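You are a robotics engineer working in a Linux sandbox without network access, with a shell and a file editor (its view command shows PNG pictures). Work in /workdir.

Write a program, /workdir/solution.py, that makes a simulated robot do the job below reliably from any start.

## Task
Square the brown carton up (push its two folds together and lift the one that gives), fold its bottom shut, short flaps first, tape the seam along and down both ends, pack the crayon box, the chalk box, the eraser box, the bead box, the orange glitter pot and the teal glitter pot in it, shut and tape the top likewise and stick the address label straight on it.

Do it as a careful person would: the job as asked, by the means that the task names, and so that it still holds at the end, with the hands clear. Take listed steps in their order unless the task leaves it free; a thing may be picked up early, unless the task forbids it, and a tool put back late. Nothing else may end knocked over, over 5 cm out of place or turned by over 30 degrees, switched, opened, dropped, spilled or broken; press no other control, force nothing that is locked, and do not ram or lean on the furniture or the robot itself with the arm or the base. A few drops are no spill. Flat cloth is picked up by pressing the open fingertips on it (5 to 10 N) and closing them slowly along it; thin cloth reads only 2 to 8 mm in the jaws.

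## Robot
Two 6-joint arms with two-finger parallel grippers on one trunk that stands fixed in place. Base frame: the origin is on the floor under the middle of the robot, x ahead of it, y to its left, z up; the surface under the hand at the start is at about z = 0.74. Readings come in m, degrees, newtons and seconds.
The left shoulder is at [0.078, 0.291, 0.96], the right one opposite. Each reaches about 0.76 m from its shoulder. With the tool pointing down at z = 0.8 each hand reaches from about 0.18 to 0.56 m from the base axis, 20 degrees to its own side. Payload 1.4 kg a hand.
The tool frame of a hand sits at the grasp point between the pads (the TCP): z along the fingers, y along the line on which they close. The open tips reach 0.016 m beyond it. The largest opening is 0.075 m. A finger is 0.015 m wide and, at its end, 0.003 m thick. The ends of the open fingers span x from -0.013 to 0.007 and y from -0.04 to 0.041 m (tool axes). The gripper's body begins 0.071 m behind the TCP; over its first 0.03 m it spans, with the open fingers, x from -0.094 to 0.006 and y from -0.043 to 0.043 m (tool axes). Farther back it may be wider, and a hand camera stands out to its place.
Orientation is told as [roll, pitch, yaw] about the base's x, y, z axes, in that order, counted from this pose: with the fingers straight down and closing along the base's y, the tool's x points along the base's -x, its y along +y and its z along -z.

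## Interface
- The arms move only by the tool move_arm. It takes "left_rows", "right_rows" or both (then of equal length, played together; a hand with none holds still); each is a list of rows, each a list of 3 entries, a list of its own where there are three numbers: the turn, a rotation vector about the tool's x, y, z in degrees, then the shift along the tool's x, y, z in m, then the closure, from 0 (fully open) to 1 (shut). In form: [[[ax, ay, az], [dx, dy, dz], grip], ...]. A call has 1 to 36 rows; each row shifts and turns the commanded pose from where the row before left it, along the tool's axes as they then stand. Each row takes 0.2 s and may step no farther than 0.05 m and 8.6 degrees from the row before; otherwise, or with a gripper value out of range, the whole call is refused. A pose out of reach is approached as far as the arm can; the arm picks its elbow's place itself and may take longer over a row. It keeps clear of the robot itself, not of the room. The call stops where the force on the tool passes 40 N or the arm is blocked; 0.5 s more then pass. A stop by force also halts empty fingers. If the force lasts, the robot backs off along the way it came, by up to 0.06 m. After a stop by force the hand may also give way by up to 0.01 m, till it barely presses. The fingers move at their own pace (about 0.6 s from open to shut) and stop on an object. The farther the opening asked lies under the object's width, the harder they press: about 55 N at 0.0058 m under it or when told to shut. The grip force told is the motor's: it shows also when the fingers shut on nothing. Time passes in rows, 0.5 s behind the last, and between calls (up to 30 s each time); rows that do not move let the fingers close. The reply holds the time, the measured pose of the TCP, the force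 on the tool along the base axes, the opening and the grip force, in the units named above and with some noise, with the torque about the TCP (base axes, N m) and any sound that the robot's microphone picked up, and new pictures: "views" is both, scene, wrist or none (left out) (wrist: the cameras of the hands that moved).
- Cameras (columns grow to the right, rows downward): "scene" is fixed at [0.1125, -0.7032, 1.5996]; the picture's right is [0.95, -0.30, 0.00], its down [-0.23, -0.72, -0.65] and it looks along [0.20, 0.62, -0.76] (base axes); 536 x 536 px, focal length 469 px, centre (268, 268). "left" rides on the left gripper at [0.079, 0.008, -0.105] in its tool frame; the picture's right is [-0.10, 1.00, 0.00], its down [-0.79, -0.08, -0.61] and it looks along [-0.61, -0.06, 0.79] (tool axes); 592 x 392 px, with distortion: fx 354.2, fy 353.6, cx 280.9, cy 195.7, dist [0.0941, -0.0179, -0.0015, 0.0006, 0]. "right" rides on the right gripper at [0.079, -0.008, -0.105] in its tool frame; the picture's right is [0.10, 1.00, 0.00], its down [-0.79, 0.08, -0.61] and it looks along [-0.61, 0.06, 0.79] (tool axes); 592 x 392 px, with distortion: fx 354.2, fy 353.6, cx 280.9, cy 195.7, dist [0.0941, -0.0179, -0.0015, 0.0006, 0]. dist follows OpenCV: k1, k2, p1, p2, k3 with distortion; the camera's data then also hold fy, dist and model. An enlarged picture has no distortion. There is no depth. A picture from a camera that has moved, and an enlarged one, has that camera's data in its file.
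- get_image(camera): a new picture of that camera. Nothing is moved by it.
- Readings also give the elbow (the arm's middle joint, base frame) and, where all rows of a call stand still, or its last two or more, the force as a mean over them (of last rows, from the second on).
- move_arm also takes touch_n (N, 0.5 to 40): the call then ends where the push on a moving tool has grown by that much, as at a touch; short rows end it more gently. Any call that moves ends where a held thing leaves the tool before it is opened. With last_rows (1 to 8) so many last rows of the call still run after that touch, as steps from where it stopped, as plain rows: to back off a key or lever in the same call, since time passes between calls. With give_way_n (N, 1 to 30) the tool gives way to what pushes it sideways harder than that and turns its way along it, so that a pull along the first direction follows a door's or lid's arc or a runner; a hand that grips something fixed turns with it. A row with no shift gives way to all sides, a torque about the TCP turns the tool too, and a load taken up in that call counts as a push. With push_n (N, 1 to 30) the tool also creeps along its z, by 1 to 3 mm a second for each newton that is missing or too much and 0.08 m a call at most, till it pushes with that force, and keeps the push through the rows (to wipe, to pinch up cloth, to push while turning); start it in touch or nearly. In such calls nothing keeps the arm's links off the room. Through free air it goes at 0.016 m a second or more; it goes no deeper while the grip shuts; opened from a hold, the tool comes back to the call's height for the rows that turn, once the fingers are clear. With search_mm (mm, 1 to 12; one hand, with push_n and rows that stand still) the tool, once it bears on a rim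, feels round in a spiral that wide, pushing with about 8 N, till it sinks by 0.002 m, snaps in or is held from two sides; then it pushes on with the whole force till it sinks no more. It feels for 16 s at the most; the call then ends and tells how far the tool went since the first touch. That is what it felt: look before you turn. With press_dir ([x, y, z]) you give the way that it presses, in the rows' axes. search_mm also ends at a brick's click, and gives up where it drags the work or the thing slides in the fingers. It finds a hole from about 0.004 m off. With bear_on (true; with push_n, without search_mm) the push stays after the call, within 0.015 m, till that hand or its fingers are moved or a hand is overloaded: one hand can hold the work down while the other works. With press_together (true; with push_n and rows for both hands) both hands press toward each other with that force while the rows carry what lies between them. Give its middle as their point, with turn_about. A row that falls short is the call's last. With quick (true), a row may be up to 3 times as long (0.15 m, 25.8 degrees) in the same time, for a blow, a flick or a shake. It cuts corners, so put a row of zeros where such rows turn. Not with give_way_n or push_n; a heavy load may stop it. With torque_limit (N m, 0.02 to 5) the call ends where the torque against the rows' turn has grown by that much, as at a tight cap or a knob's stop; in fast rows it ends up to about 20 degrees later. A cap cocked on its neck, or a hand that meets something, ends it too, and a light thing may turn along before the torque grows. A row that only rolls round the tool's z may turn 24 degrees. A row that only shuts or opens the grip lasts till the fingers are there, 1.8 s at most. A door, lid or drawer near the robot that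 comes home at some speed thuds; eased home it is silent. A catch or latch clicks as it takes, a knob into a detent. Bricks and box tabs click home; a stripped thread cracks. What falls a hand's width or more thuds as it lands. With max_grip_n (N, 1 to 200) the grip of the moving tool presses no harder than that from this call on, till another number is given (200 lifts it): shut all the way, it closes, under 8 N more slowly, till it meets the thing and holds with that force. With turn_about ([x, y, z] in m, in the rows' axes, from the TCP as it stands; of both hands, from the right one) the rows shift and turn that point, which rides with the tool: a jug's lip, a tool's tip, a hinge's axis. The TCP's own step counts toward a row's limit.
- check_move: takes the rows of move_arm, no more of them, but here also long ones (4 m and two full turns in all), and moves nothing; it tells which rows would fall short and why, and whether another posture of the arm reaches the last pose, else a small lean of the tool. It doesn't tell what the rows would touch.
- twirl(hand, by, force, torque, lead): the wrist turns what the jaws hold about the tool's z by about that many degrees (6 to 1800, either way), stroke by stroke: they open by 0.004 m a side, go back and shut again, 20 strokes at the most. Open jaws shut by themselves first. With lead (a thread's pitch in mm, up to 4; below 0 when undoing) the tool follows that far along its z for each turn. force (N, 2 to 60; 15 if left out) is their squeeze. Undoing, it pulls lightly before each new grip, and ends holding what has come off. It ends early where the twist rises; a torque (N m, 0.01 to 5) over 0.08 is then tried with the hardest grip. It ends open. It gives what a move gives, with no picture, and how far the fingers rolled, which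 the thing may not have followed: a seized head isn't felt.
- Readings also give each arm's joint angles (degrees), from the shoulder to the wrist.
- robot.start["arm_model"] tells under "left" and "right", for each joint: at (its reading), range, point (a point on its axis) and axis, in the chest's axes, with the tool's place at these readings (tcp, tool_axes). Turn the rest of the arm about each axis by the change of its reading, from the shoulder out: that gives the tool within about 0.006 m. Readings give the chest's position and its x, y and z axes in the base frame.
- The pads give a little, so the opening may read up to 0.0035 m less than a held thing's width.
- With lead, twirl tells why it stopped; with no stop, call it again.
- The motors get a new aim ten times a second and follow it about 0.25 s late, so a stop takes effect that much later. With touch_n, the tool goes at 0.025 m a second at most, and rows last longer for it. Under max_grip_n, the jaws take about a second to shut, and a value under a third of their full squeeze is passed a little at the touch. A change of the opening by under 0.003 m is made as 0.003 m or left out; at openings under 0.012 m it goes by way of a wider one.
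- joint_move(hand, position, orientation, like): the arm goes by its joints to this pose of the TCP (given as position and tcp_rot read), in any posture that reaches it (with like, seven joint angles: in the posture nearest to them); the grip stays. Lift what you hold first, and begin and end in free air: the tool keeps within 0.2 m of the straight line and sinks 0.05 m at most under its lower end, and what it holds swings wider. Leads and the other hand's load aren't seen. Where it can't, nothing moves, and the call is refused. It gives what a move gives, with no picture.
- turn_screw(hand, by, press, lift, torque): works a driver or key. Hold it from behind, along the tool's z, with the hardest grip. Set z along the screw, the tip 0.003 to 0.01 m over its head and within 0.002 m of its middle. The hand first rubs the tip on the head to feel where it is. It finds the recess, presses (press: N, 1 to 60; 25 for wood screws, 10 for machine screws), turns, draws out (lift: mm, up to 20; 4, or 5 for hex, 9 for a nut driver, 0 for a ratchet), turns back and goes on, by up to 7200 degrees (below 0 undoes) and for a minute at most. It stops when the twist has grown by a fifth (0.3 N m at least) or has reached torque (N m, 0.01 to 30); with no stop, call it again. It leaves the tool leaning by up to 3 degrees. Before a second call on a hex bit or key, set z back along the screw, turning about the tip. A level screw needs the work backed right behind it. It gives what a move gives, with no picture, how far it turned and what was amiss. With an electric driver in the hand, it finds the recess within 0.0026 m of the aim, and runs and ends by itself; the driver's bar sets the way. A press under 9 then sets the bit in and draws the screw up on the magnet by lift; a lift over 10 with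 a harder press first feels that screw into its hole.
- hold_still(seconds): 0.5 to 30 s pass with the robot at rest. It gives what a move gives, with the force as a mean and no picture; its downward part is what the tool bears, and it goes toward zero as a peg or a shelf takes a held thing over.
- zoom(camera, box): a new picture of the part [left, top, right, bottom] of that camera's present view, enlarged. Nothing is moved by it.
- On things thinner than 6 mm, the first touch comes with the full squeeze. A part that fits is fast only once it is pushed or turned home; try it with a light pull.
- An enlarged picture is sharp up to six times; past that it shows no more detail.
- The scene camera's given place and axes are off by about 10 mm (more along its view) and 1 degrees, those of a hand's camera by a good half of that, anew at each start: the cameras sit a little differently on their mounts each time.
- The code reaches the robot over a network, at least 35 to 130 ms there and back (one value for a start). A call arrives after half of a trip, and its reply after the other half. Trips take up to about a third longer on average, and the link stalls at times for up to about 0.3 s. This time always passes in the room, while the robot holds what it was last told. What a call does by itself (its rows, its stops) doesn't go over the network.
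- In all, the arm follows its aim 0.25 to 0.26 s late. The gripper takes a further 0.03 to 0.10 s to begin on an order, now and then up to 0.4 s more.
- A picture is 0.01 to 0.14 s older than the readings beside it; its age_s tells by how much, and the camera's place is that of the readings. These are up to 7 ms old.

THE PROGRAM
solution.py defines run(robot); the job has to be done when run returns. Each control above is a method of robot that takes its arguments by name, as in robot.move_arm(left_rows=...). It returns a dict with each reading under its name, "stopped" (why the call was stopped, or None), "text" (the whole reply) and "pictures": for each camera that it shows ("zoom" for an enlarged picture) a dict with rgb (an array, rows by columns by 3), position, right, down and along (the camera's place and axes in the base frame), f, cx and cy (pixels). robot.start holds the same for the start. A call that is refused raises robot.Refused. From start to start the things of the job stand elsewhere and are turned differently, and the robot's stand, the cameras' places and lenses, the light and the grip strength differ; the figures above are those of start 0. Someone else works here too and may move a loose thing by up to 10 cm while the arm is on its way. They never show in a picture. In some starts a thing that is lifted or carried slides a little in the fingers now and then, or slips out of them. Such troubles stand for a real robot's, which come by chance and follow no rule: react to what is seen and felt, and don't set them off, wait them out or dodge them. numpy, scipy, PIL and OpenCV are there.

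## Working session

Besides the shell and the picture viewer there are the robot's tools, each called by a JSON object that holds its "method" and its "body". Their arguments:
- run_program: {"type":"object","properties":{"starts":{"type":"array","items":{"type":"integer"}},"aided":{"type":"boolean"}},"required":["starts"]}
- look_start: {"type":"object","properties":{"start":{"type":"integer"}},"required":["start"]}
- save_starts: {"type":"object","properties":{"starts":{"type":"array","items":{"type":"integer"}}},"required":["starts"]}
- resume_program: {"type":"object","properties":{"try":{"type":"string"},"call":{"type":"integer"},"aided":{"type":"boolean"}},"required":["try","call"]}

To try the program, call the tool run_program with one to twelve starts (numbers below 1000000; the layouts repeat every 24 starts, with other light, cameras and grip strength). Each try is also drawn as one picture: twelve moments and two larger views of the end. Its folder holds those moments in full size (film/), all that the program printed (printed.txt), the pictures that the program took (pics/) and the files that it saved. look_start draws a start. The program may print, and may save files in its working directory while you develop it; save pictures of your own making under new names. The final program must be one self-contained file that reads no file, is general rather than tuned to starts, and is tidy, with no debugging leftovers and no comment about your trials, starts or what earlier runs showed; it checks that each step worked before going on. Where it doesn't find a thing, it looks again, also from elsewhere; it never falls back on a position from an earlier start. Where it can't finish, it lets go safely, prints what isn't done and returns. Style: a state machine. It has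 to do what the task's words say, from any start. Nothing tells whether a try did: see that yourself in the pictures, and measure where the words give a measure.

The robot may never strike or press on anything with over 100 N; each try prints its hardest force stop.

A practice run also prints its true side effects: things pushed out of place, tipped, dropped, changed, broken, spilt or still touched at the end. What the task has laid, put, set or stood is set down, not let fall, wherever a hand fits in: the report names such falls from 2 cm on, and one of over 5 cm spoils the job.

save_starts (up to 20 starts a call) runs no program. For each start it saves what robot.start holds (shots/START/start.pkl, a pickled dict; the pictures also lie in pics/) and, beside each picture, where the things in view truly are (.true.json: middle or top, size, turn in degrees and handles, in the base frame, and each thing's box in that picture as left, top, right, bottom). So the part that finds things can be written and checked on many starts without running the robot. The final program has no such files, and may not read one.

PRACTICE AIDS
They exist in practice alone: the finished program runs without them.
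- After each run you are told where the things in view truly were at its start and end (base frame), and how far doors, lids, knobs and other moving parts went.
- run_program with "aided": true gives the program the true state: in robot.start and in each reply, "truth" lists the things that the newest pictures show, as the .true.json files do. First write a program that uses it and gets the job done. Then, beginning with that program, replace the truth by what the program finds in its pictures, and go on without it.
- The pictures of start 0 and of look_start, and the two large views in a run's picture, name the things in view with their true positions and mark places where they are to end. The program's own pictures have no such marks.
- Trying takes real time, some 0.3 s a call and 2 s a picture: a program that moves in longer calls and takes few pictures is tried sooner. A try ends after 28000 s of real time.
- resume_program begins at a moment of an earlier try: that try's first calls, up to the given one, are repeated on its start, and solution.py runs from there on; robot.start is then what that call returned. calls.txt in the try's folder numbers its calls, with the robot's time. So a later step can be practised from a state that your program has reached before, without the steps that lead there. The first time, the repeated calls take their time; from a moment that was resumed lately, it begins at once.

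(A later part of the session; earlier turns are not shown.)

```bash
cd /workdir; cat src/g1_square.py src/g2_flaps.py
```

```text
# ---------------------------------------------------------------- sliding, squaring and standing up

FLAT = block(BASE, (-.18, -.1215, 0), (.18, .1215, .013))
FLAT_CLAMPS = [(vec(-.184, 0, .003), vec(.184, 0, .003))] + [
    (vec(x, .125, .003), vec(x, -.125, .003)) for x in (-.12, -.065, 0, .065, .12)]
CARTON_CLAMPS = [(vec(-LONG / 2 - .006, 0, 0), vec(LONG / 2 + .006, 0, 0))] + [
    (vec(x, SHORT / 2 + .006, 0), vec(x, -SHORT / 2 - .006, 0)) for x in (-.06, 0, .06)]


def sliding_way(start, goal, shape, card):
    """Frames from one place to another, bent away from the card. `shape` is the thing's block in its frame."""
    way = [start]
    steps = int(max(norm(goal.p - start.p) / .02, abs(wrap(goal.yaw - start.yaw)) / 8)) + 1
    for step in range(steps):
        way.append(start.toward(goal, (step + 1) / steps))
        while gap(moved(shape, way[-1]), [card]) < .012:
            way[-1] = way[-1].shifted(-.003 * X)
    return way


def slide(body, way, shape, clamps, press):
    """Clamp a thing between a fingertip of each hand and slide it through frames, as far as the arms allow.

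    `press` is the force toward the other finger (x) and upward (z). Returns how many frames it has come by."""
    touched = [[TABLE_TOP, moved(shape, frame)] for frame in way]
    plans = []
    for clamp in clamps + [clamp[::-1] for clamp in clamps]:
        spots = np.array([frame @ np.array(clamp) for frame in way])
        apart = (spots[:, 0] - spots[:, 1])[:, 1] > -.03
        if apart[:2].all():
            rooms = [body.rooms(hand, spots[:, k], body.surroundings, touched) for k, hand in enumerate(HANDS)]
            least = np.minimum.accumulate(np.where(apart, np.min([room.max(1) for room in rooms], 0), -9))
            count = int((least > 6).sum())
            plans.append((count + .01 * least[count - 1], count, spots, rooms))
    for _, count, spots, rooms in sorted(plans, key=lambda plan: -plan[0]):
        if count < 2:
            break
        inward = unit((spots[:count, ::-1] - spots[:count]) * vec(1, 1, 0))
        poses = [[tip_at(*both) for both in zip(spots[:, k], smoothest(rooms[k][:count], -25 * inward[:, k] @ ATTITUDES[:, :, 2].T))]
                 for k in range(2)]
        gaps = [body.clearance("left", body.left.angles(left)[None], [], body.right.angles(right), 0)[0]
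                for left, right in zip(*poses)]
        count = int((np.minimum.accumulate(gaps) > .003).sum())
        if count < 2:
            continue
        log("  slide", count, "of", len(way), ints(1000 * way[0].local(spots[0, 0])), ints(1000 * np.array(gaps)))
        for k, hand in enumerate(HANDS):
            body.approach(hand, poses[k][0].shifted(.02 * Z - .016 * inward[0, k]), 1, 0)
        body.move(*([poses[k][0].shifted(-.016 * inward[0, k]), poses[k][0]] for k in range(2)), speed=.04)
        body.move(*([(pose, press[0] * toward + press[2] * Z) for pose, toward in zip(poses[k][:count], inward[:, k])]
                    for k in range(2)), speed=.06, spin=20)
        last = [poses[k][count - 1].shifted(-.016 * inward[count - 1, k]) for k in range(2)]
        body.move(*([FREE, pose, pose.shifted(.02 * Z)] for pose in last), speed=.06)
        return count
    return 0


class Squaring:
    """The left fingertip backs the fold that stays; the right one pushes the other fold, lifts it and leads
    it over the top, well beyond square, because the board springs back.

    The layers part only if both folds are pushed just between them. So each hand slides in on the table,
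    leaning so far, and with its jaws so wide, that the leading edge of a fingertip is at that height."""

    OPENING = ((35, 10), (45, 6), (60, 4), (75, 3), (90, 2), (105, 2))
    PITCHES = (-20, -10, 0, 10, 20, 30)

    def __init__(self, body, flat):
        self.body, self.flat, self.pitch, self.room = body, flat, {}, 99.0
        for hand, keys in (("left", lambda: [self.above("left"), self.backing(15), self.backing(105), *self.retreat("left")]),
                           ("right", lambda: [self.above("right"), self.finger("right", .2, .003, 30),
                                              *map(self.leading, (45, 90, 134)), *self.retreat("right")])):
            ways = []
            for self.pitch[hand] in self.PITCHES:
                ways.append(keys())
            rooms = body.easiest(hand, ways, [body.things["card"], body.things["feeder"]], width=0)
            best = np.argmin(crowding(rooms[:, None], 14) + np.abs(self.PITCHES))
            self.pitch[hand], self.room = self.PITCHES[best], min(self.room, rooms[best])

    def finger(self, hand, x, z, lean):
        R, pitch = rot(Z, 90) @ rot(X, lean) @ DOWN, self.pitch[hand]
        return self.flat @ tip_at(vec(x, 0, z) - .007 * abs(sin(pitch)) * R[:, 2], R @ rot(Y, pitch))

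    def above(self, hand, height=.05):
        return self.finger(hand, -.197, height, -35) if hand == "left" else self.finger(hand, .203, height, 30)

    @staticmethod
    def fold(corner):
        """Where the fold that stays is: it is pushed along, to keep the other in reach."""
        return -.18 + .065 * min(corner - 15, 75) / 75

    def backing(self, corner):
        return self.finger("left", self.fold(corner) - .004, .003, -35 - 10 * (corner - 15) / 90)

    def leading(self, corner):
        return self.finger("right", self.fold(corner) + LONG + SHORT * cos(corner) + .002 * sin(corner),
                           .002 + SHORT * sin(corner), np.interp(corner, [0, 90, 135], [30, 40, 35]))

    def retreat(self, hand):
        if hand == "left":
            return [self.finger("left", self.fold(90) - x, z, lean) for x, z, lean in ((.034, .02, -45), (.074, .06, -35), (.12, .1, -25))]
        return [self.leading(134).shifted(self.flat.R @ vec(x, 0, z)) for x, z in ((.01, .03), (.06, .075), (.16, .09))]

    def lying(self, corner):
        middle = vec(self.fold(90) + LONG / 2 + SHORT / 2 * cos(corner), 0, SKIN + SHORT / 2 * sin(corner))
        return Carton(self.flat @ Pose(middle, rot(X, 90)), corner, OPEN, OPEN)

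    def reach(self, width):
        self.body.travel("left", self.above("left"), 1)
        self.body.travel("right", self.above("right"), closure(width))

    def pop(self, force):
        """Push the folds together and lift one; tell whether it gave, and else lay it down again."""
        body, along = self.body, self.flat.R[:, 0]
        left, right = (lambda *key, hand=hand: self.finger(hand, *key) for hand in HANDS)
        body.move(self.above("left", .015), self.above("right", .017))
        body.settle("left", "right")
        body.move([(self.above("left", .001), -2 * Z), left(-.184, .001, -35), *[force * along - 2 * Z] * 2],
                  [(self.above("right", .003), -3 * Z), right(.188, .003, 30), *[-force * along - 3 * Z] * 2], speed=.04)
        flat_span = norm(body.left.tip - body.right.tip); arms("pressed %.1f" % (1000 * flat_span))
        body.move(right=[(right(.186, .03, 30), -force * along), right(.178, .062, 30)], speed=.035); arms("lifted %.1f" % (1000 * norm(body.left.tip - body.right.tip)))
        if norm(body.left.tip - body.right.tip) < flat_span - .003:
            return True
        body.move([3 * along, (self.above("left", .015), FREE)],
                  [(right(.188, .008, 30), -3 * along), (self.above("right", .017), FREE)], speed=.05)
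        return False

    def open(self):
        body, along = self.body, self.flat.R[:, 0]
        body.move([(self.backing(corner), force * along) for corner, force in self.OPENING],
                  [(self.leading(corner), 1, -force * along - 3 * Z * (corner > 70)) for corner, force in self.OPENING],
                  speed=.07); dbg("at 105")
        body.move([(pose, FREE) for pose in self.retreat("left")], -3.5 * Z)
        body.move(right=[self.leading(corner) for corner in (115, 125, 134)], speed=.08); dbg("at 134")
        body.move(right=[(pose, FREE) for pose in self.retreat("right")], speed=.1)


class StandingUp:
    """The left hand pinches the bottom flap that lies on top, lifts the tube by it and stands it on its other end."""

    PARTS = (.15, .25, .35, .42, .5, .6, .7, .8, .9, 1)

    def __init__(self, body, lying, upright):
        self.body, self.start, self.end = body, lying.hinge(LEFT), upright.hinge(LEFT)
        self.turn, self.axis = wrap(upright.pose.yaw - lying.pose.yaw), lying.pose.R[:, 0]
        options = [(bend, lean, side, skew) for bend in (15, 25, 35, 45) for lean in (-15, 0, 15) for side in (1, -1)
                   for skew in range(-45, 46, 15)]
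        rooms = body.easiest("left", [[self.before(option)] + [self.pose(part, option) for part in (0, .35, .6, .9, 1)]
                                      for option in options], body.surroundings, width=.02)
        best = np.argmin(crowding(rooms[:, None], 12) + [1.5 * bend - .6 * lean for bend, lean, *_ in options])
        self.option, self.room = options[best], rooms[best]

    def pose(self, part, option):
        bend, lean, side, skew = option
        R = rot(Z, self.turn * np.interp(part, [.3, .9], [0, 1])) @ rot(self.axis, -np.interp(part, [0, .7, 1], [0, 85, 90]))
        p = self.start.p + np.interp(part, [.15, .9], [0, 1]) * (self.end.p - self.start.p)
        p[2] = np.interp(part, [0, .15, .35, .5, .7, .9, 1], [self.start.p[2], .95, .985, .985, .955, .93, self.end.p[2]])
        flap = Pose(p, R @ self.start.R @ rot(Y, -np.interp(part, [0, .3, 1], [bend, 10, lean])))
        return flap @ Pose(vec(0, .02, .048), axes(sin(skew) * Y - cos(skew) * Z, y=side * X))

    def before(self, option):
        return self.pose(0, option).shifted(.06 * self.start.R[:, 2] - .008 * Z)

    def reach(self):
        self.body.approach("left", self.before(self.option), 0, 0)

    def pinch(self):
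        on = self.pose(0, self.option)
        self.body.move(left=[on.shifted(-.005 * Z), on, 1, 1, 1, 1], speed=.06)
        return .001 < self.body.left.width < .008

    def lift(self):
        body = self.body
        body.move(left=[self.pose(part, self.option) for part in self.PARTS], speed=.1, spin=30)
        body.settle("left", tries=1)
        body.move(left=[closure(.04)] * 3)
        body.move(left=body.left.aimed.shifted(.06 * Z), speed=.08)


# ---------------------------------------------------------------- folding flaps
#
# The empty carton is so light that a push from the side tips or drags it. So a flap is either pinched
# and turned, or pressed from above with the slanted edge of the shut fingers (the claw).

Key = namedtuple("Key", "angle lean width radius centred", defaults=(False,))
TOE, BALL, ARCH, HEEL = vec((-.0105, 0, .016), (-.025, 0, -.012), (-.064, 0, -.043), (-.091, 0, -.052))
SPAN = (.07, -62, 1)
STANCES = [(y / 1000, skew, swing) for y in range(-20, 21, 5) for skew in range(0, 25, 3) for swing in range(-15, 11, 5)]


def astride(carton, side, hold, key):
    """The tool pose whose outer fingertip lies on a flap at the key's angle, or whose jaws are centred on it.

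    A hold is the place along the hinge, the hand's skew along the hinge and which way round it is."""
    along, skew, flip = hold
    R = carton.flap_frame(side, 1, key.lean).R
    point = carton.flap_frame(side, 1, key.angle) @ vec(-SKIN, along, key.radius)
    return tip_at(point + R[:, 0] * (SKIN if key.centred else max(key.width / 2, SKIN)),
                  R @ axes(vec(0, sin(skew), -cos(skew)), y=flip * X))


def holds(low, high):
    return [(along / 100, skew, flip) for along in range(low, high + 1) for skew in range(-64, 65, 4) for flip in (1, -1)]


def clear_of(angle, width=.045):
    return Key(angle, angle, width, .09, True)


def pinch_keys(start, *angles, radius=.045):
    return [clear_of(start), Key(start, start, .045, radius, True)] + [Key(a, a, 0, radius) for a in angles]


def best_hold(body, hand, side, keys, cartons, options, partners=(None,)):
    """The hold with the most room for all keys, and its poses. The last carton and partner go on to the end."""
    cartons, partners = (list(given) + [given[-1]] * len(keys) for given in (cartons, partners))
    rooms = np.transpose([body.ease(hand, stack([astride(carton, side, hold, key) for hold in options]),
                                    [TABLE_TOP] + carton.flaps_up(side), width=key.width, partner=partner)
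                          for key, carton, partner in zip(keys, cartons, partners)])
    best = np.argmin(crowding(rooms) + [.2 * abs(skew) + 200 * abs(along) for along, skew, _ in options])
    log("  hold", hand, "NFRL"[side], options[best], ints(rooms[best]))
    return options[best], [astride(carton, side, options[best], key) for key, carton in zip(keys, cartons)]


def claw(carton, side, stance, angle, radius, part, tilt):
    """The tool pose that lays a part of the claw on a short flap, the toe toward the near end."""
    y, skew, swing = stance
    point = carton.flap_frame(side, 1, angle) @ vec(-SKIN, 0, radius) + y * carton.pose.R[:, 1]
    skew = skew + 170 * max(point[2] - carton.hinge(side).p[2], 0) + .25 * (40 - tilt)
    R = carton.pose.R @ rot(Z, swing) @ rot(X, skew) @ pointing(180, tilt, 180)
    return Pose(point - R @ part, R)


def far_keys(start, *ends):
    return ([(start, FLAP + .02, ARCH, 40)] + [(a, FLAP, ARCH, 40) for a in np.linspace(start, max(68, start + 6), 4)]
            + [(angle, radius, HEEL, 40) for angle, radius in ends])


def near_keys(start):
    return ([(start, FLAP + .02, BALL, 30)] + [(a, FLAP, BALL, 30) for a in np.linspace(start, max(45, start + 6), 4)]
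            + [(max(62, start + 12), .047, TOE, 30), (80, .047, TOE, 26), (92, .047, TOE, 22)])


def best_stance(body, carton, side, keys, obstacles, liking=lambda stance: 0, partner=None):
    ways = [[claw(carton, side, stance, *key) for key in keys] for stance in STANCES]
    rooms = body.ease("right", stack([pose for way in ways for pose in way]), obstacles, width=0, partner=partner)
    rooms = rooms.reshape(len(ways), -1)
    best = np.argmin(crowding(rooms) + [liking(o) + .5 * o[1] + .3 * abs(o[2]) for o in STANCES])
    log("  stance", "NF"[side], STANCES[best], ints(rooms[best]))
    return STANCES[best], ways[best]


def press_flap(body, carton, side, keys, way):
    """Lead the claw from above a short flap down onto it, mostly downward so that the table holds the carton."""
    def force(angle):
        lean = np.clip(90 - angle, 0, 15)
        return min(3 / sin(max(angle, 0) + lean), 7) * (sin(lean) * carton.hinge(side).R[:, 0] - cos(lean) * Z)

    body.right.presses_at = BALL if side == NEAR else ARCH
    body.approach("right", way[0], 1, 0)
    body.move(right=way[1], speed=.06)
    body.bear("right", [(pose, force(key[0])) for pose, key in zip(way[2:], keys[2:])])


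def lean_far_flap(body, carton, shapes=()):
    """Pinch the far flap and lean it in.

    With shapes, the left hand pinches the left flap, both hands first lead the tube through these, and the left holds on."""
    count, cartons = len(shapes), [carton, carton, *shapes]
    keys = pinch_keys(carton.upper[FAR], *[0] * count, 25, 55) + [Key(28, 28, .045, .045, True), clear_of(28)]
    _, right = best_hold(body, "right", FAR, keys, cartons, holds(-4, 4))
    body.approach("right", right[0], closure(.045), 0)
    body.move(right=[right[1], 1, 1, 1, 1], speed=.08)
    if shapes:
        partners = body.right.angles(stack([right[1], *right[1:]]))
        keys = pinch_keys(carton.upper[LEFT], *[0] * (count + 4), radius=.057)
        _, left = best_hold(body, "left", LEFT, keys, cartons, holds(-9, -5), partners)
        body.approach("left", left[0], closure(.045), 0)
        body.move(left=[left[1], 1, 1, 1, 1], speed=.08); dbg("both")
        body.move(left[2:2 + count], right[2:2 + count], speed=.06, spin=20); dbg("squared")
    body.move(right=[(right[-4], -1.5 * Z), right[-3], (right[-2], FREE)] + [closure(.045)] * 3 + [right[-1]], speed=.08, spin=30)


def truing_shapes(carton, goal):
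    """The tube on its way to the goal: sheared beyond square, the more the more it has sprung back, and then square."""
    beyond = np.clip(90 + 1.5 * (90 - carton.corner), 60, 128)
    return [goal._replace(pose=goal.pose.turned(rot(Z, .7 * (90 - corner)), goal.pose.p), corner=corner)
            for corner in (90, (90 + beyond) / 2, beyond, (90 + beyond) / 2, 90)]


def crease_far_flap(body, carton):
    """Bend the far flap so far in that it stays between the long ones and keeps the tube square."""
    keys = far_keys(carton.upper[FAR], (90, .05), (108, .05))
    stance, way = best_stance(body, carton, FAR, keys, carton.flaps_up(FAR), partner=body.left.q)
    press_flap(body, carton, FAR, keys, way)
    body.move(right=[(claw(carton, FAR, stance, 75, .05, HEEL, 40), FREE), way[2], way[0]], speed=.1)


def spanning(carton, start):
    """Poses and forces of open jaws that press the right flap down from this angle and end on both long flaps."""
    keys = (start - 10, .06, 0), (start + 8, .06, 2), (start / 2 + 45, .058, 4), (78, .054, 4), (90, .05, 4)
    return [(astride(carton, RIGHT, SPAN, Key(angle, 0, .07, radius)), force * carton.flap_frame(RIGHT, 1, angle).R[:, 0])
            for angle, radius, force in keys]


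def hold_shut(body, eyes, carton):
    """Press the right flap down and hold both long flaps with the left hand's open jaws."""
    for _ in range(3):
        body.approach("left", spanning(carton, 30)[0][0].shifted(.04 * Z), closure(.07), 0)
        carton = eyes.glance(carton, "left", bend=(0, 0, 10, 0))
        way = spanning(carton, np.clip(carton.upper[RIGHT], 20, 45))
        body.move(left=[*way, -14 * Z], speed=.06); dbg("both")
        lag = body.left.tip - way[-1][0] @ TIP
        if norm(lag) < .02 and lag[2] < .011:
            body.things["carton"] = carton._replace(upper=SHUT)
            return body.things["carton"]
        body.move(left=[(pose, FREE) for pose, _ in way[::-2]] + [way[0][0].shifted(.04 * Z)], speed=.1)
    raise Trouble("the last flap does not go down")


class Folding:
    """The plan for shutting the upper flaps, and its steps."""

    def __init__(self, body, carton):
        self.carton = carton
        self.shorts_down = carton.folded([NEAR, FAR], 90)
        self.one_down = self.shorts_down.folded([LEFT], 90)
        longs = [carton.flap(LEFT), carton.flap(RIGHT)]
        self.foot_keys = far_keys(min(carton.upper[FAR], 56), (90, .046), (96, .045), (97, .052))
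        stance, self.foot = best_stance(body, carton, FAR, self.foot_keys, longs, lambda o: 4000 * o[0] - 2 * o[2])
        self.lift = [claw(carton, FAR, stance, *key, 40)
                     for key in ((80, .05, HEEL), (45, FLAP, ARCH), (25, FLAP + .035, ARCH))]
        self.toe_keys = near_keys(min(carton.upper[NEAR], 50))
        _, self.toe = best_stance(body, carton, NEAR, self.toe_keys, longs, lambda o: 4000 * o[0])
        q = body.right.angles(stack([self.toe[-1], self.foot[-1], self.lift[-1]]))

        start = min(carton.upper[LEFT], 52)
        keys = pinch_keys(start, *np.maximum((15, 33, 52, 69), start)) + [clear_of(69, .02)]
        hold, self.turn = best_hold(body, "left", LEFT, keys, [self.shorts_down], holds(-9, -7), q[[0, 1, 1, 1, 2]])
        self.fork = [astride(carton, LEFT, (along,) + hold[1:], Key(0, 0, .035, radius, True))
                     for along, radius in ((-.078, .05), (-.07, .012), (-.068, -.006))]

        start = min(carton.upper[RIGHT], 45)
        keys = pinch_keys(start, *np.maximum((20, 45, 68), start)) + [Key(38, 38, .03, .045, True), clear_of(38)]
        _, self.lean = best_hold(body, "left", RIGHT, keys, [self.one_down], [(.08, skew, 1) for skew in (-64, -60, -56)])
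        span = [pose for pose, _ in spanning(carton, 30)]
        partners = body.left.angles(stack([*self.turn[5:], *self.lean[::2], span[0], span[-1]]))
        pin = [carton.on_flap(LEFT, angle, radius, .06) for angle, radius in ((69, .052), (90, .048))]
        R = body.attitude("right", [pin[0] + .03 * Z, *pin], [carton.flap(RIGHT), carton.flap(RIGHT, 1, 45)],
                          [[carton.flap(LEFT, 1, angle)] for angle in (60, 64, 90)], partners)
        self.pin = [tip_at(point, R) for point in pin]

    def short_flaps(self, body):
        """The right claw folds the near flap, a left finger takes it over, and the claw then stands on both."""
        press_flap(body, self.carton, NEAR, self.toe_keys, self.toe); dbg("near")
        body.things["carton"] = self.carton.folded([NEAR], 90)
        body.approach("left", self.turn[0], closure(.035), 0)
        body.move([self.fork[0], (self.fork[1], -1 * Z), (self.fork[2], -5 * Z)], speed=.06)
        body.move(right=[(self.toe[-2].shifted(.015 * Z), FREE), self.toe[3]], speed=.1)
        press_flap(body, self.carton, FAR, self.foot_keys[:-1], self.foot[:-1]); dbg("toe")
        body.right.presses_at = (TOE + HEEL) / 2
        body.move((self.turn[1], FREE), (self.foot[-1], -5 * Z), speed=.08); dbg("foot")

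    def left_flap(self, body):
        """The left hand turns the left flap over the short ones, and a right fingertip pins it."""
        footed = body.right.force.any()
        if not footed:
            body.approach("left", self.turn[0], closure(.035), 0)
        body.move(left=[self.turn[1], 1, 1, 1, 1, self.turn[2], (self.turn[3], -2 * Z)], speed=.05, spin=25)
        if not body.left.pinching:
            raise Trouble("the left flap is not between the jaws")
        if footed:
            body.move(right=[(pose, FREE) for pose in self.lift], speed=.08, spin=25)
        body.bear("left", [(pose, -3 * Z) for pose in self.turn[4:6]]); dbg("68")
        body.things["carton"] = self.shorts_down.folded([LEFT], 69)
        body.right.presses_at = TIP
        body.approach("right", self.pin[0].shifted(.03 * Z), 1, 0); arms("above")
        body.move(right=(self.pin[0], -5 * Z), speed=.06); dbg("on")
        body.move(left=[(closure(.02), FREE)] * 2 + [self.turn[6], drawn_back(self.turn[6], .02)], speed=.08); dbg("out")
        body.move(right=(self.pin[1], -6 * Z), speed=.04); arms("flat")
        body.move(right=-12 * Z); dbg("pinned")
        body.things["carton"] = self.one_down
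        if (body.right.tip - self.pin[1] @ TIP)[2] > .011:
            raise Trouble("the left flap does not go down")

    def right_flap(self, body, eyes):
        """The left hand leans the right flap in, presses it down and holds both long flaps with its open jaws."""
        body.approach("left", self.lean[0].shifted(.015 * Z), closure(.045), 0)
        carton = eyes.glance(self.one_down, "left", bend=(0, 0, 5, 0))
        lean = [carton.pose @ self.carton.pose.inverse() @ pose for pose in self.lean]
        body.move(left=[*lean[:2], 1, 1, 1, 1, *lean[2:6], *[closure(.045)] * 3, lean[6]], speed=.08, spin=30); dbg("leaned")
        carton = body.things["carton"] = carton.folded([RIGHT], 32)
        carton = hold_shut(body, eyes, carton)
        body.move(right=[FREE, body.right.aimed.shifted(.04 * Z)], speed=.1)
        return carton
```

```bash
cd /workdir; cat dev/devlib.py dev/b.sh dev/l.sh; ls -t dev | head -12; cat dev/y7.py dev/y8.py; sed -n 1,30p dev/t50.py
```

```text
# ======== development harness
import base64, pickle, time, traceback, zlib, inspect
np.set_printoptions(precision=3, suppress=True, linewidth=220)
LOG = open('log.txt', 'w')
TROUBLES = []
def log(*a):
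    if a and isinstance(a[0], str) and a[0] == 'TROUBLE':
        TROUBLES.append(a); arms('trouble'); snap('trouble', None if 'carton' in SPY.job.body.things else vec(.45, 0, .8), .35)
    print(*a, file=LOG, flush=True)
RESUME = None
class Spy:
    def __init__(self, robot, calls=0):
        self._r = robot; self.start = robot.start; self.Refused = robot.Refused; self.calls = calls; self.truth = {}; self.clock = robot.start.get('clock', 0); self.job = None; self.verbose = False; self.last = robot.start
        self.note(robot.start)
    def note(self, r):
        self.clock = r.get('clock', self.clock)
        for t in r.get('truth') or []:
            self.truth[t['name']] = dict(t, call=self.calls)
        if 'left_position' in r: self.last = r
    def __getattr__(self, name):
        f = getattr(self._r, name)
        def call(**k):
            r = f(**k); self.calls += 1; self.note(r)
            extra = [l for l in r['text'].split('\n') if name not in ('zoom', 'get_image') and not l.startswith(('left_', 'right_', 'chest', 'clock', 'left joints allow', 'right joints allow', 'truth', 'stops so far'))]
            if r['stopped'] or extra: log('  #%d t%.0f %s !!' % (self.calls, self.clock, name), r['stopped'] or '', ' ; '.join(extra)[:300])
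            return r
        return call
SPY = None
def arms(tag='', hands=HANDS):
    b = SPY.job.body
    log('#%d t%.0f %s' % (SPY.calls, SPY.clock, tag), ' | '.join('%s %s e%s r%s f%s w%.0f F%.0f L%s' % (h[0], ints(1000 * b.arms[h].tip), ints(1000 * (b.arms[h].tip - b.arms[h].aimed @ TIP)), ints(rotvec(b.arms[h].pose.R @ b.arms[h].aimed.R.T)), ints(b.arms[h].felt), 1000*b.arms[h].width, norm(SPY.last[h+'_wrist_force']), ints(10*b.arms[h].lead[1:4])) for h in hands))
def ints(v):
    return '(' + ','.join('%d' % round(x) for x in v) + ')'
def carton_truth():
    s = ''; T = SPY.truth
    for n, t in sorted(T.items(), key=lambda kv: kv[0].split()[::-1]):
        if n.startswith('brown carton') and 'now' in t and t['call'] >= SPY.calls - 1:
            w = n.split()[2:]; k = w[1][0]
            if k == 'w' or abs(t['now']) > 4: s += ' %s%s:%.0f' % (dict(back='K', front='F', left='L', right='R')[w[0]], k, t['now'])
    b = T.get('brown carton inside')
    return s + (' in %s %s' % (ints(1000 * vec(*b['top'])), b.get('yaw')) if b and b['call'] >= SPY.calls - 1 else '')
def keep(c, tag='', parts=(), points=()):
    im = np.clip(c.rgb, 0, 255).astype(np.uint8)[..., ::-1].copy()
    for part in parts: cv2.polylines(im, [cv2.convexHull(np.rint(16 * np.clip(c.project(part), -2000, 3000)).astype(np.int32))], True, (255, 0, 255), 1, cv2.LINE_AA, 4)
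    cv2.imwrite('s%04d_%s.jpg' % (SPY.calls, str(tag).replace(' ', '_')), im, [1, 88])
def dump(cam, tag, **more):
    d = dict(rgb=cv2.imencode('.jpg', np.clip(cam.rgb, 0, 255).astype(np.uint8), [1, 96])[1], p=cam.pose.p, R=cam.pose.R, f=cam.f, c=cam.c, dist=cam.dist, call=SPY.calls, truth=SPY.truth,
             q={h: (a.q, a.errors, a.width) for h, a in SPY.job.body.arms.items()}, **{k: pack(v) for k, v in more.items()})
    pickle.dump(d, open('d%04d_%s.pkl' % (SPY.calls, str(tag).replace(' ', '_')), 'wb'))
def true_place(name):
    t = SPY.truth.get({'gun': 'red tape gun', 'feeder': 'address label', 'card': 'leaflet'}.get(name, name))
    if not t or 'yaw' not in t: return None, ''
    P = level(*t['centre'][:2], TABLE, t['yaw'] + (90 if name in ('feeder', 'card') else 0))
    return (P @ level(-.0965, 0, 0, 0) if name == 'card' else P), ('' if t['call'] >= SPY.calls - 2 else ' old') + (' tilt %s' % t['tilt'] if t.get('tilt', 0) > 5 and name != 'card' else '')
def seen(name, fit, cameras, guess=None, doubt=None):
    if name == 'flat':
        return log('   #%d flat' % SPY.calls, ints(1000 * fit.p[:2]), round(fit.yaw, 1))
    q = 'o%.2f c%.2f s%.2f' % fit[1:]; F = fit.found
    if name == 'carton':
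        log('   #%d carton' % SPY.calls, *(() if F is None else (ints(1000 * F.pose.p), round(F.pose.yaw), 'th%.0f' % F.corner, ints(F.upper))), q, '|', carton_truth())
        for k, c in enumerate(cameras): keep(c, SPY.job.state + str(k), [] if F is None else panel_corners(F)); dump(c, SPY.job.state + str(k), guess=guess, doubt=doubt, found=F)
        return
    T, note = true_place(name); e = ''
    if T is not None and F is not None: e = 'err %s %d%s' % (ints(1000 * (F.p - T.p)[:2]), 0 if 'pot' in name else round(wrap(F.yaw - T.yaw, 180 if name in GOODS else 360)), note)
    log('   #%d %s' % (SPY.calls, name), *(() if F is None else (ints(1000 * F.p[:2]), round(F.yaw))), q, e)
    if SPY.job.state not in ('survey', 'find_carton') or name == 'card':
        for k, c in enumerate(cameras):
            keep(c, '%s%d' % (name, k), [] if F is None else [p for l in layers_at(LOOKS[name], F) for p in l]); dump(c, '%s%d' % (name, k), found=F)
def snap(tag='', at=None, size=.26):
    job = SPY.job; C = job.body.things.get('carton')
    c = job.body.look(C.pose.p + .03 * Z if at is None else at, size); log('   #%d %s' % (SPY.calls, tag), carton_truth()); keep(c, tag); return c
SNAPS = False
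def dbg(t):
    arms(t)
    if SNAPS: snap(t)
def fitlog(tag, guess, **doubt):
    c = SPY.job.body.look(guess.pose.p + .03 * Z, .26); f = locate_carton([c], guess, **{**dict(spread=.015, turn=8, shear=10, bend=(8, 15, 8, 8)), **doubt}); F = f.found
    log('   #%d %s' % (SPY.calls, tag), ints(1000 * F.pose.p), round(F.pose.yaw), 'th%.0f' % F.corner, ints(F.upper), 'o%.2f c%.2f s%.2f' % f[1:], '|', carton_truth()); keep(c, tag, panel_corners(F)); return F
def tape_views(job, C):
    body = job.body; dump(body.look(C.pose.p + .04 * Z, .15), 'tape_top', carton=C)
    for h, x in (('left', -1), ('right', 1)):
        c = body.view(h, C.pose @ vec(x * .11, 0, .02), .22, C.pose.R @ vec(x, 0, .5)); keep(c, 'tape_' + h); dump(c, 'tape_' + h, carton=C); body.park(h)
def inside_view(job):
    C = job.carton
    for n in GOODS:
        t = SPY.truth.get(n)
        if t and PACK[n] not in job.todo and t['call'] >= SPY.calls - 1: log('      ', n, ints(1000 * C.pose.local(t['centre'])), round(wrap(t['yaw'] - C.pose.yaw, 180)), t.get('tilt'))
    if not set(PACK.values()) & set(job.todo):
        c = job.body.view('left', C.pose.p, .3); keep(c, 'inside'); dump(c, 'inside', carton=C)
def label_view(job, A, tag):
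    F = A.label if tag == 'taken' else A.place
    c = job.body.look(F.p, .15); keep(c, 'label_' + tag); dump(c, 'label_' + tag, place=F, hold=A.hold); t = SPY.truth.get('address label')
    if t and t['call'] == SPY.calls: log('    label', tag, ints(1000 * F.local(vec(*t['centre']))), 'yaw %.1f' % wrap(t['yaw'] + 90 - F.yaw, 180), 'tilt', t['tilt'])
def pack(o):
    if isinstance(o, tuple) and hasattr(o, '_fields'): return ('__nt__', type(o).__name__, [pack(v) for v in o])
    if isinstance(o, dict): return {k: pack(v) for k, v in o.items()}
    if isinstance(o, list): return [pack(v) for v in o]
    if isinstance(o, tuple): return ('__t__', [pack(v) for v in o])
    if hasattr(o, '__dict__') and type(o).__name__ in globals(): return ('__o__', type(o).__name__, pack({k: v for k, v in o.__dict__.items() if k not in ('robot', 'left', 'right') and not (k == 'body' and type(o).__name__ != 'Job')}))
    return o
def checkpoint():
    job = SPY.job; job.body.scene.rgb = np.zeros(job.body.scene.rgb.shape, np.uint8)
    open('ck_%04d_%s.pkl' % (SPY.calls, job.state), 'wb').write(zlib.compress(pickle.dumps((SPY.calls, pack(job), SPY.truth))))
    log('== %s #%d t%.0f wall %.0f' % (job.state, SPY.calls, SPY.clock, time.time() - T0))
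def unpack_state(o):
    if isinstance(o, dict): return {k: unpack_state(v) for k, v in o.items()}
    if isinstance(o, list): return [unpack_state(v) for v in o]
    if isinstance(o, tuple):
        if o[0] == '__nt__': return globals()[o[1]](*unpack_state(o[2]))
        if o[0] == '__t__': return tuple(unpack_state(o[1]))
        x = object.__new__(globals()[o[1]]); x.__dict__.update(unpack_state(o[2])); return x
    return o
def begin(robot):
    global SPY, T0
    T0 = time.time()
    if RESUME:
        calls, packed, truth = pickle.loads(zlib.decompress(base64.b64decode(RESUME)))
        SPY = Spy(robot, calls); job = unpack_state(packed); body = job.eyes.body = job.body; body.robot = SPY; SPY.truth = {**truth, **SPY.truth}
        body.left, body.right = body.arms['left'], body.arms['right']; job.visits = Counter(job.visits)
        if 'left_position' in robot.start: body.read(robot.start)
    else:
        SPY = Spy(robot); job = Job(SPY)
    SPY.job = job
    return job
def drive(job, until=(), troubles=2):
    n0 = len(TROUBLES)
    seq = Counter()
    while job.state and job.state not in until and len(TROUBLES) - n0 <= troubles:
        key = (job.state, len(job.todo)); seq[key] += 1
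        if seq[key] > dict(make_room=9, place_flat=5).get(job.state, 4): print('loop', key); break
        checkpoint(); job.step()
    checkpoint()
def run(robot):
    job = begin(robot)
    try:
        experiment(job, job.body)
    except Exception:
        log(traceback.format_exc()); print('failed:', traceback.format_exc()[-120:])
    log('end #%d t%.0f wall %.0f' % (SPY.calls, SPY.clock, time.time() - T0), job.todo); print('state', job.state, 'todo', len(job.todo))
def true_frame(guess):
    """The carton's true frame (z toward the bottom flaps) from the newest picture's truth."""
    T = {n[13:]: t for n, t in SPY.truth.items() if n.startswith('brown carton') and t['call'] == SPY.calls and 'centre' in t}
    walls = {'front': (-SHORT / 2 * Y, Y, .0465), 'back': (SHORT / 2 * Y, -Y, .0465), 'left': (-LONG / 2 * X, X, .0425), 'right': (LONG / 2 * X, -X, .0425)}
    a, b = [], []
    for n, t in T.items():
        w = n.split() or ['front', 'wall']; c, inw, h = walls[w[0]]
        if w[1] != 'wall': c = c + (-1 if w[1] == 'top' else 1) * Z * (h + .0375 * cos(t['now'])) + inw * .0375 * sin(t['now'])
        a.append(c); b.append(t['centre'])
    if len(a) < 3: return None
    a, b = np.array(a), np.array(b); R, _ = Rotation.align_vectors(b - b.mean(0), a - a.mean(0)); R = R.as_matrix()
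    return Pose(b.mean(0) - R @ a.mean(0), R)
#!/bin/bash
# usage: dev/b.sh experiment.py [checkpoint.pkl] ; builds solution.py with the dev harness
cd /workdir; cat src/*.py > tmp/lib.py; cat src/*.py dev/devlib.py "$1" > solution.py
if [ -n "$2" ]; then echo "RESUME = '$(base64 -w0 $2)'" >> solution.py; echo "resume: $2"; fi
python3 -m py_compile solution.py
#!/bin/bash
# show log of newest run and montage of its snapshots: dev/l.sh cols scale [glob...]
cd /workdir; d=$(dev/last.sh); cd $d; echo $d; python3 /workdir/dev/short.py log.txt
c=${1:-3}; s=${2:-0.7}; shift; shift
if [ $# -gt 0 ]; then f=$(for g in "$@"; do ls s*$g*.jpg; done); else f=$(ls s*.jpg); fi
rm -f /workdir/tmp/m.png; [ -n "$f" ] && python3 /workdir/dev/mont.py /workdir/tmp/m.png $c $s $f
y7.py
y8.py
t50.py
devlib.py
t43.py
t42.py
y4.py
t41.py
t40.py
y6.py
t31.py
t30.py
def dbg(t):
    b = SPY.job.body
    c = b.look(SPY.job.carton.pose.p, .25); F = true_frame(None)
    e = ' '.join(ints(1000 * (a.tip - a.aimed @ TIP)) for a in b.arms.values())
    if F is not None: log(t[6:], 'gap %.0f' % (1000 * norm(b.left.tip - b.right.tip)), ints(1000 * F.local(b.left.tip)), ints(1000 * F.local(b.right.tip)), 'turn %.0f' % angle_of(F.R[2, 2], -F.R[2, 0]), 'y', ints(100 * F.R[:, 1]), e)
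def experiment(job, body):
    log(turn_over(body, job.carton)); snap('end')
def show(t):
    b = SPY.job.body
    c = b.look(SPY.job.carton.pose.p, .25); F = true_frame(None)
    if F is not None: log('  %6s' % t, 'gap %.1f' % (1000 * norm(b.left.tip - b.right.tip)), ints(1000 * F.local(b.left.tip)), ints(1000 * F.local(b.right.tip)), 'z %.0f turn %.0f' % (1000 * F.p[2], angle_of(F.R[2, 2], -F.R[2, 0])), 'y', ints(100 * F.R[:, 1]))
    return F
def experiment(job, body):
    F = job.carton.pose; F = show('start') or F
    for ny, force in ((.5, 7), (.5, 5), (.75, 6), (.75, 4)):
        F = level(*F.p, F.yaw); inward = F.R[:, 1]; x = F.R[:, 0]; P = {}
        hull = job.carton._replace(pose=F).hull; body.things['carton'] = job.carton._replace(pose=F)
        for h in HANDS:
            p = F @ vec(0, SIDE[h] * .080, .024)
            n = -SIDE[h] * inward @ ATTITUDES
            lead = np.sign(n[:, 1])[:, None] * ATTITUDES[:, :, 1]
            poses = tip_at(p + .0375 * lead, ATTITUDES)
            rooms = body.ease(h, poses, [TABLE_TOP] + body.surroundings, width=.075, touched=[hull])
            k = np.argmin(crowding(rooms[:, None], 12) + 3000 * ((np.abs(n[:, 1]) - ny) ** 2 + .3 * n[:, 0] ** 2) + 1000 * (n[:, 2] < 0) + 1e4 * (lead[:, 2] < .6))
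            log(h, 'normal in tool', ints(100 * n[k]), round(rooms[k]), 'lead', ints(100 * lead[k] @ F.R))
            P[h] = Pose(poses.p[k], poses.R[k]); body.approach(h, P[h].shifted(.02 * SIDE[h] * inward), 0, 0)
        body.move(P['left'], P['right'], speed=.04)
        body.move([-force * inward] * 2, [force * inward] * 2); show('f%d' % force); keep(body.look(F.p, .2), ny)
        for name, d in (('up', .022 * Z), ('fwd', .022 * Z + .025 * x), ('back', .022 * Z), ('down', .003 * Z)):
            body.move(P['left'].shifted(d), P['right'].shifted(d), speed=.06); show(name)
        body.move([FREE, P['left'].shifted(.025 * inward)], [FREE, P['right'].shifted(-.025 * inward)], speed=.06); F = show('off') or F
from off import *
import zlib
src=open('/workdir/dev/devlib.py').read()
exec(src[src.index('def unpack_state'):src.index('def begin')])
def load(ck):
    calls,packed,truth=pickle.loads(zlib.decompress(open(ck,'rb').read()))
    job=unpack_state(packed); body=job.eyes.body=job.body; body.left,body.right=body.arms['left'],body.arms['right']; return job,body
if __name__=='__main__':
    job,body=load('/workdir/runs/104_start14/ck_0285_turn.pkl')
    rows=[]
    def send(steps,options):
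        for h,r in steps.items():
            a=body.arms[h]
            for pose,a.grip,a.aim,a.lead,a.bias,a.force in r: a.sent=pose
            a.q=a.aim
        if len(steps)==2:
            for k in range(len(steps['left'])): rows.append([joint_angles(h,steps[h][k][0]) for h in HANDS]+[steps[h][k][2] for h in HANDS])
            rows.extend([rows[-1]]*3)
    body.send=send; body.settle=lambda *a,**k: None
    marks={}
    def dbg(t): marks[len(rows)]=t
    lib.dbg=dbg
    turn_over(body,job.carton)
    F=FRICTION*STIFFNESS; kd=np.radians(vec(5,5,5,1.5,1.5,1.5))
    q=[rows[0][2].copy(),rows[0][3].copy()]; dt=.002; prev=rows[0]
    for n,r in enumerate(rows):
        Ns=[]
        J=[levers(h,q[i],TIP) for i,h in enumerate(HANDS)]; q0=[a.copy() for a in q]; t0=[body.arms[h].pose_at(q[i])@TIP for i,h in enumerate(HANDS)]
        for s in range(100):
            tips=[t0[i]+np.radians(q[i]-q0[i])@J[i] for i in range(2)]
```

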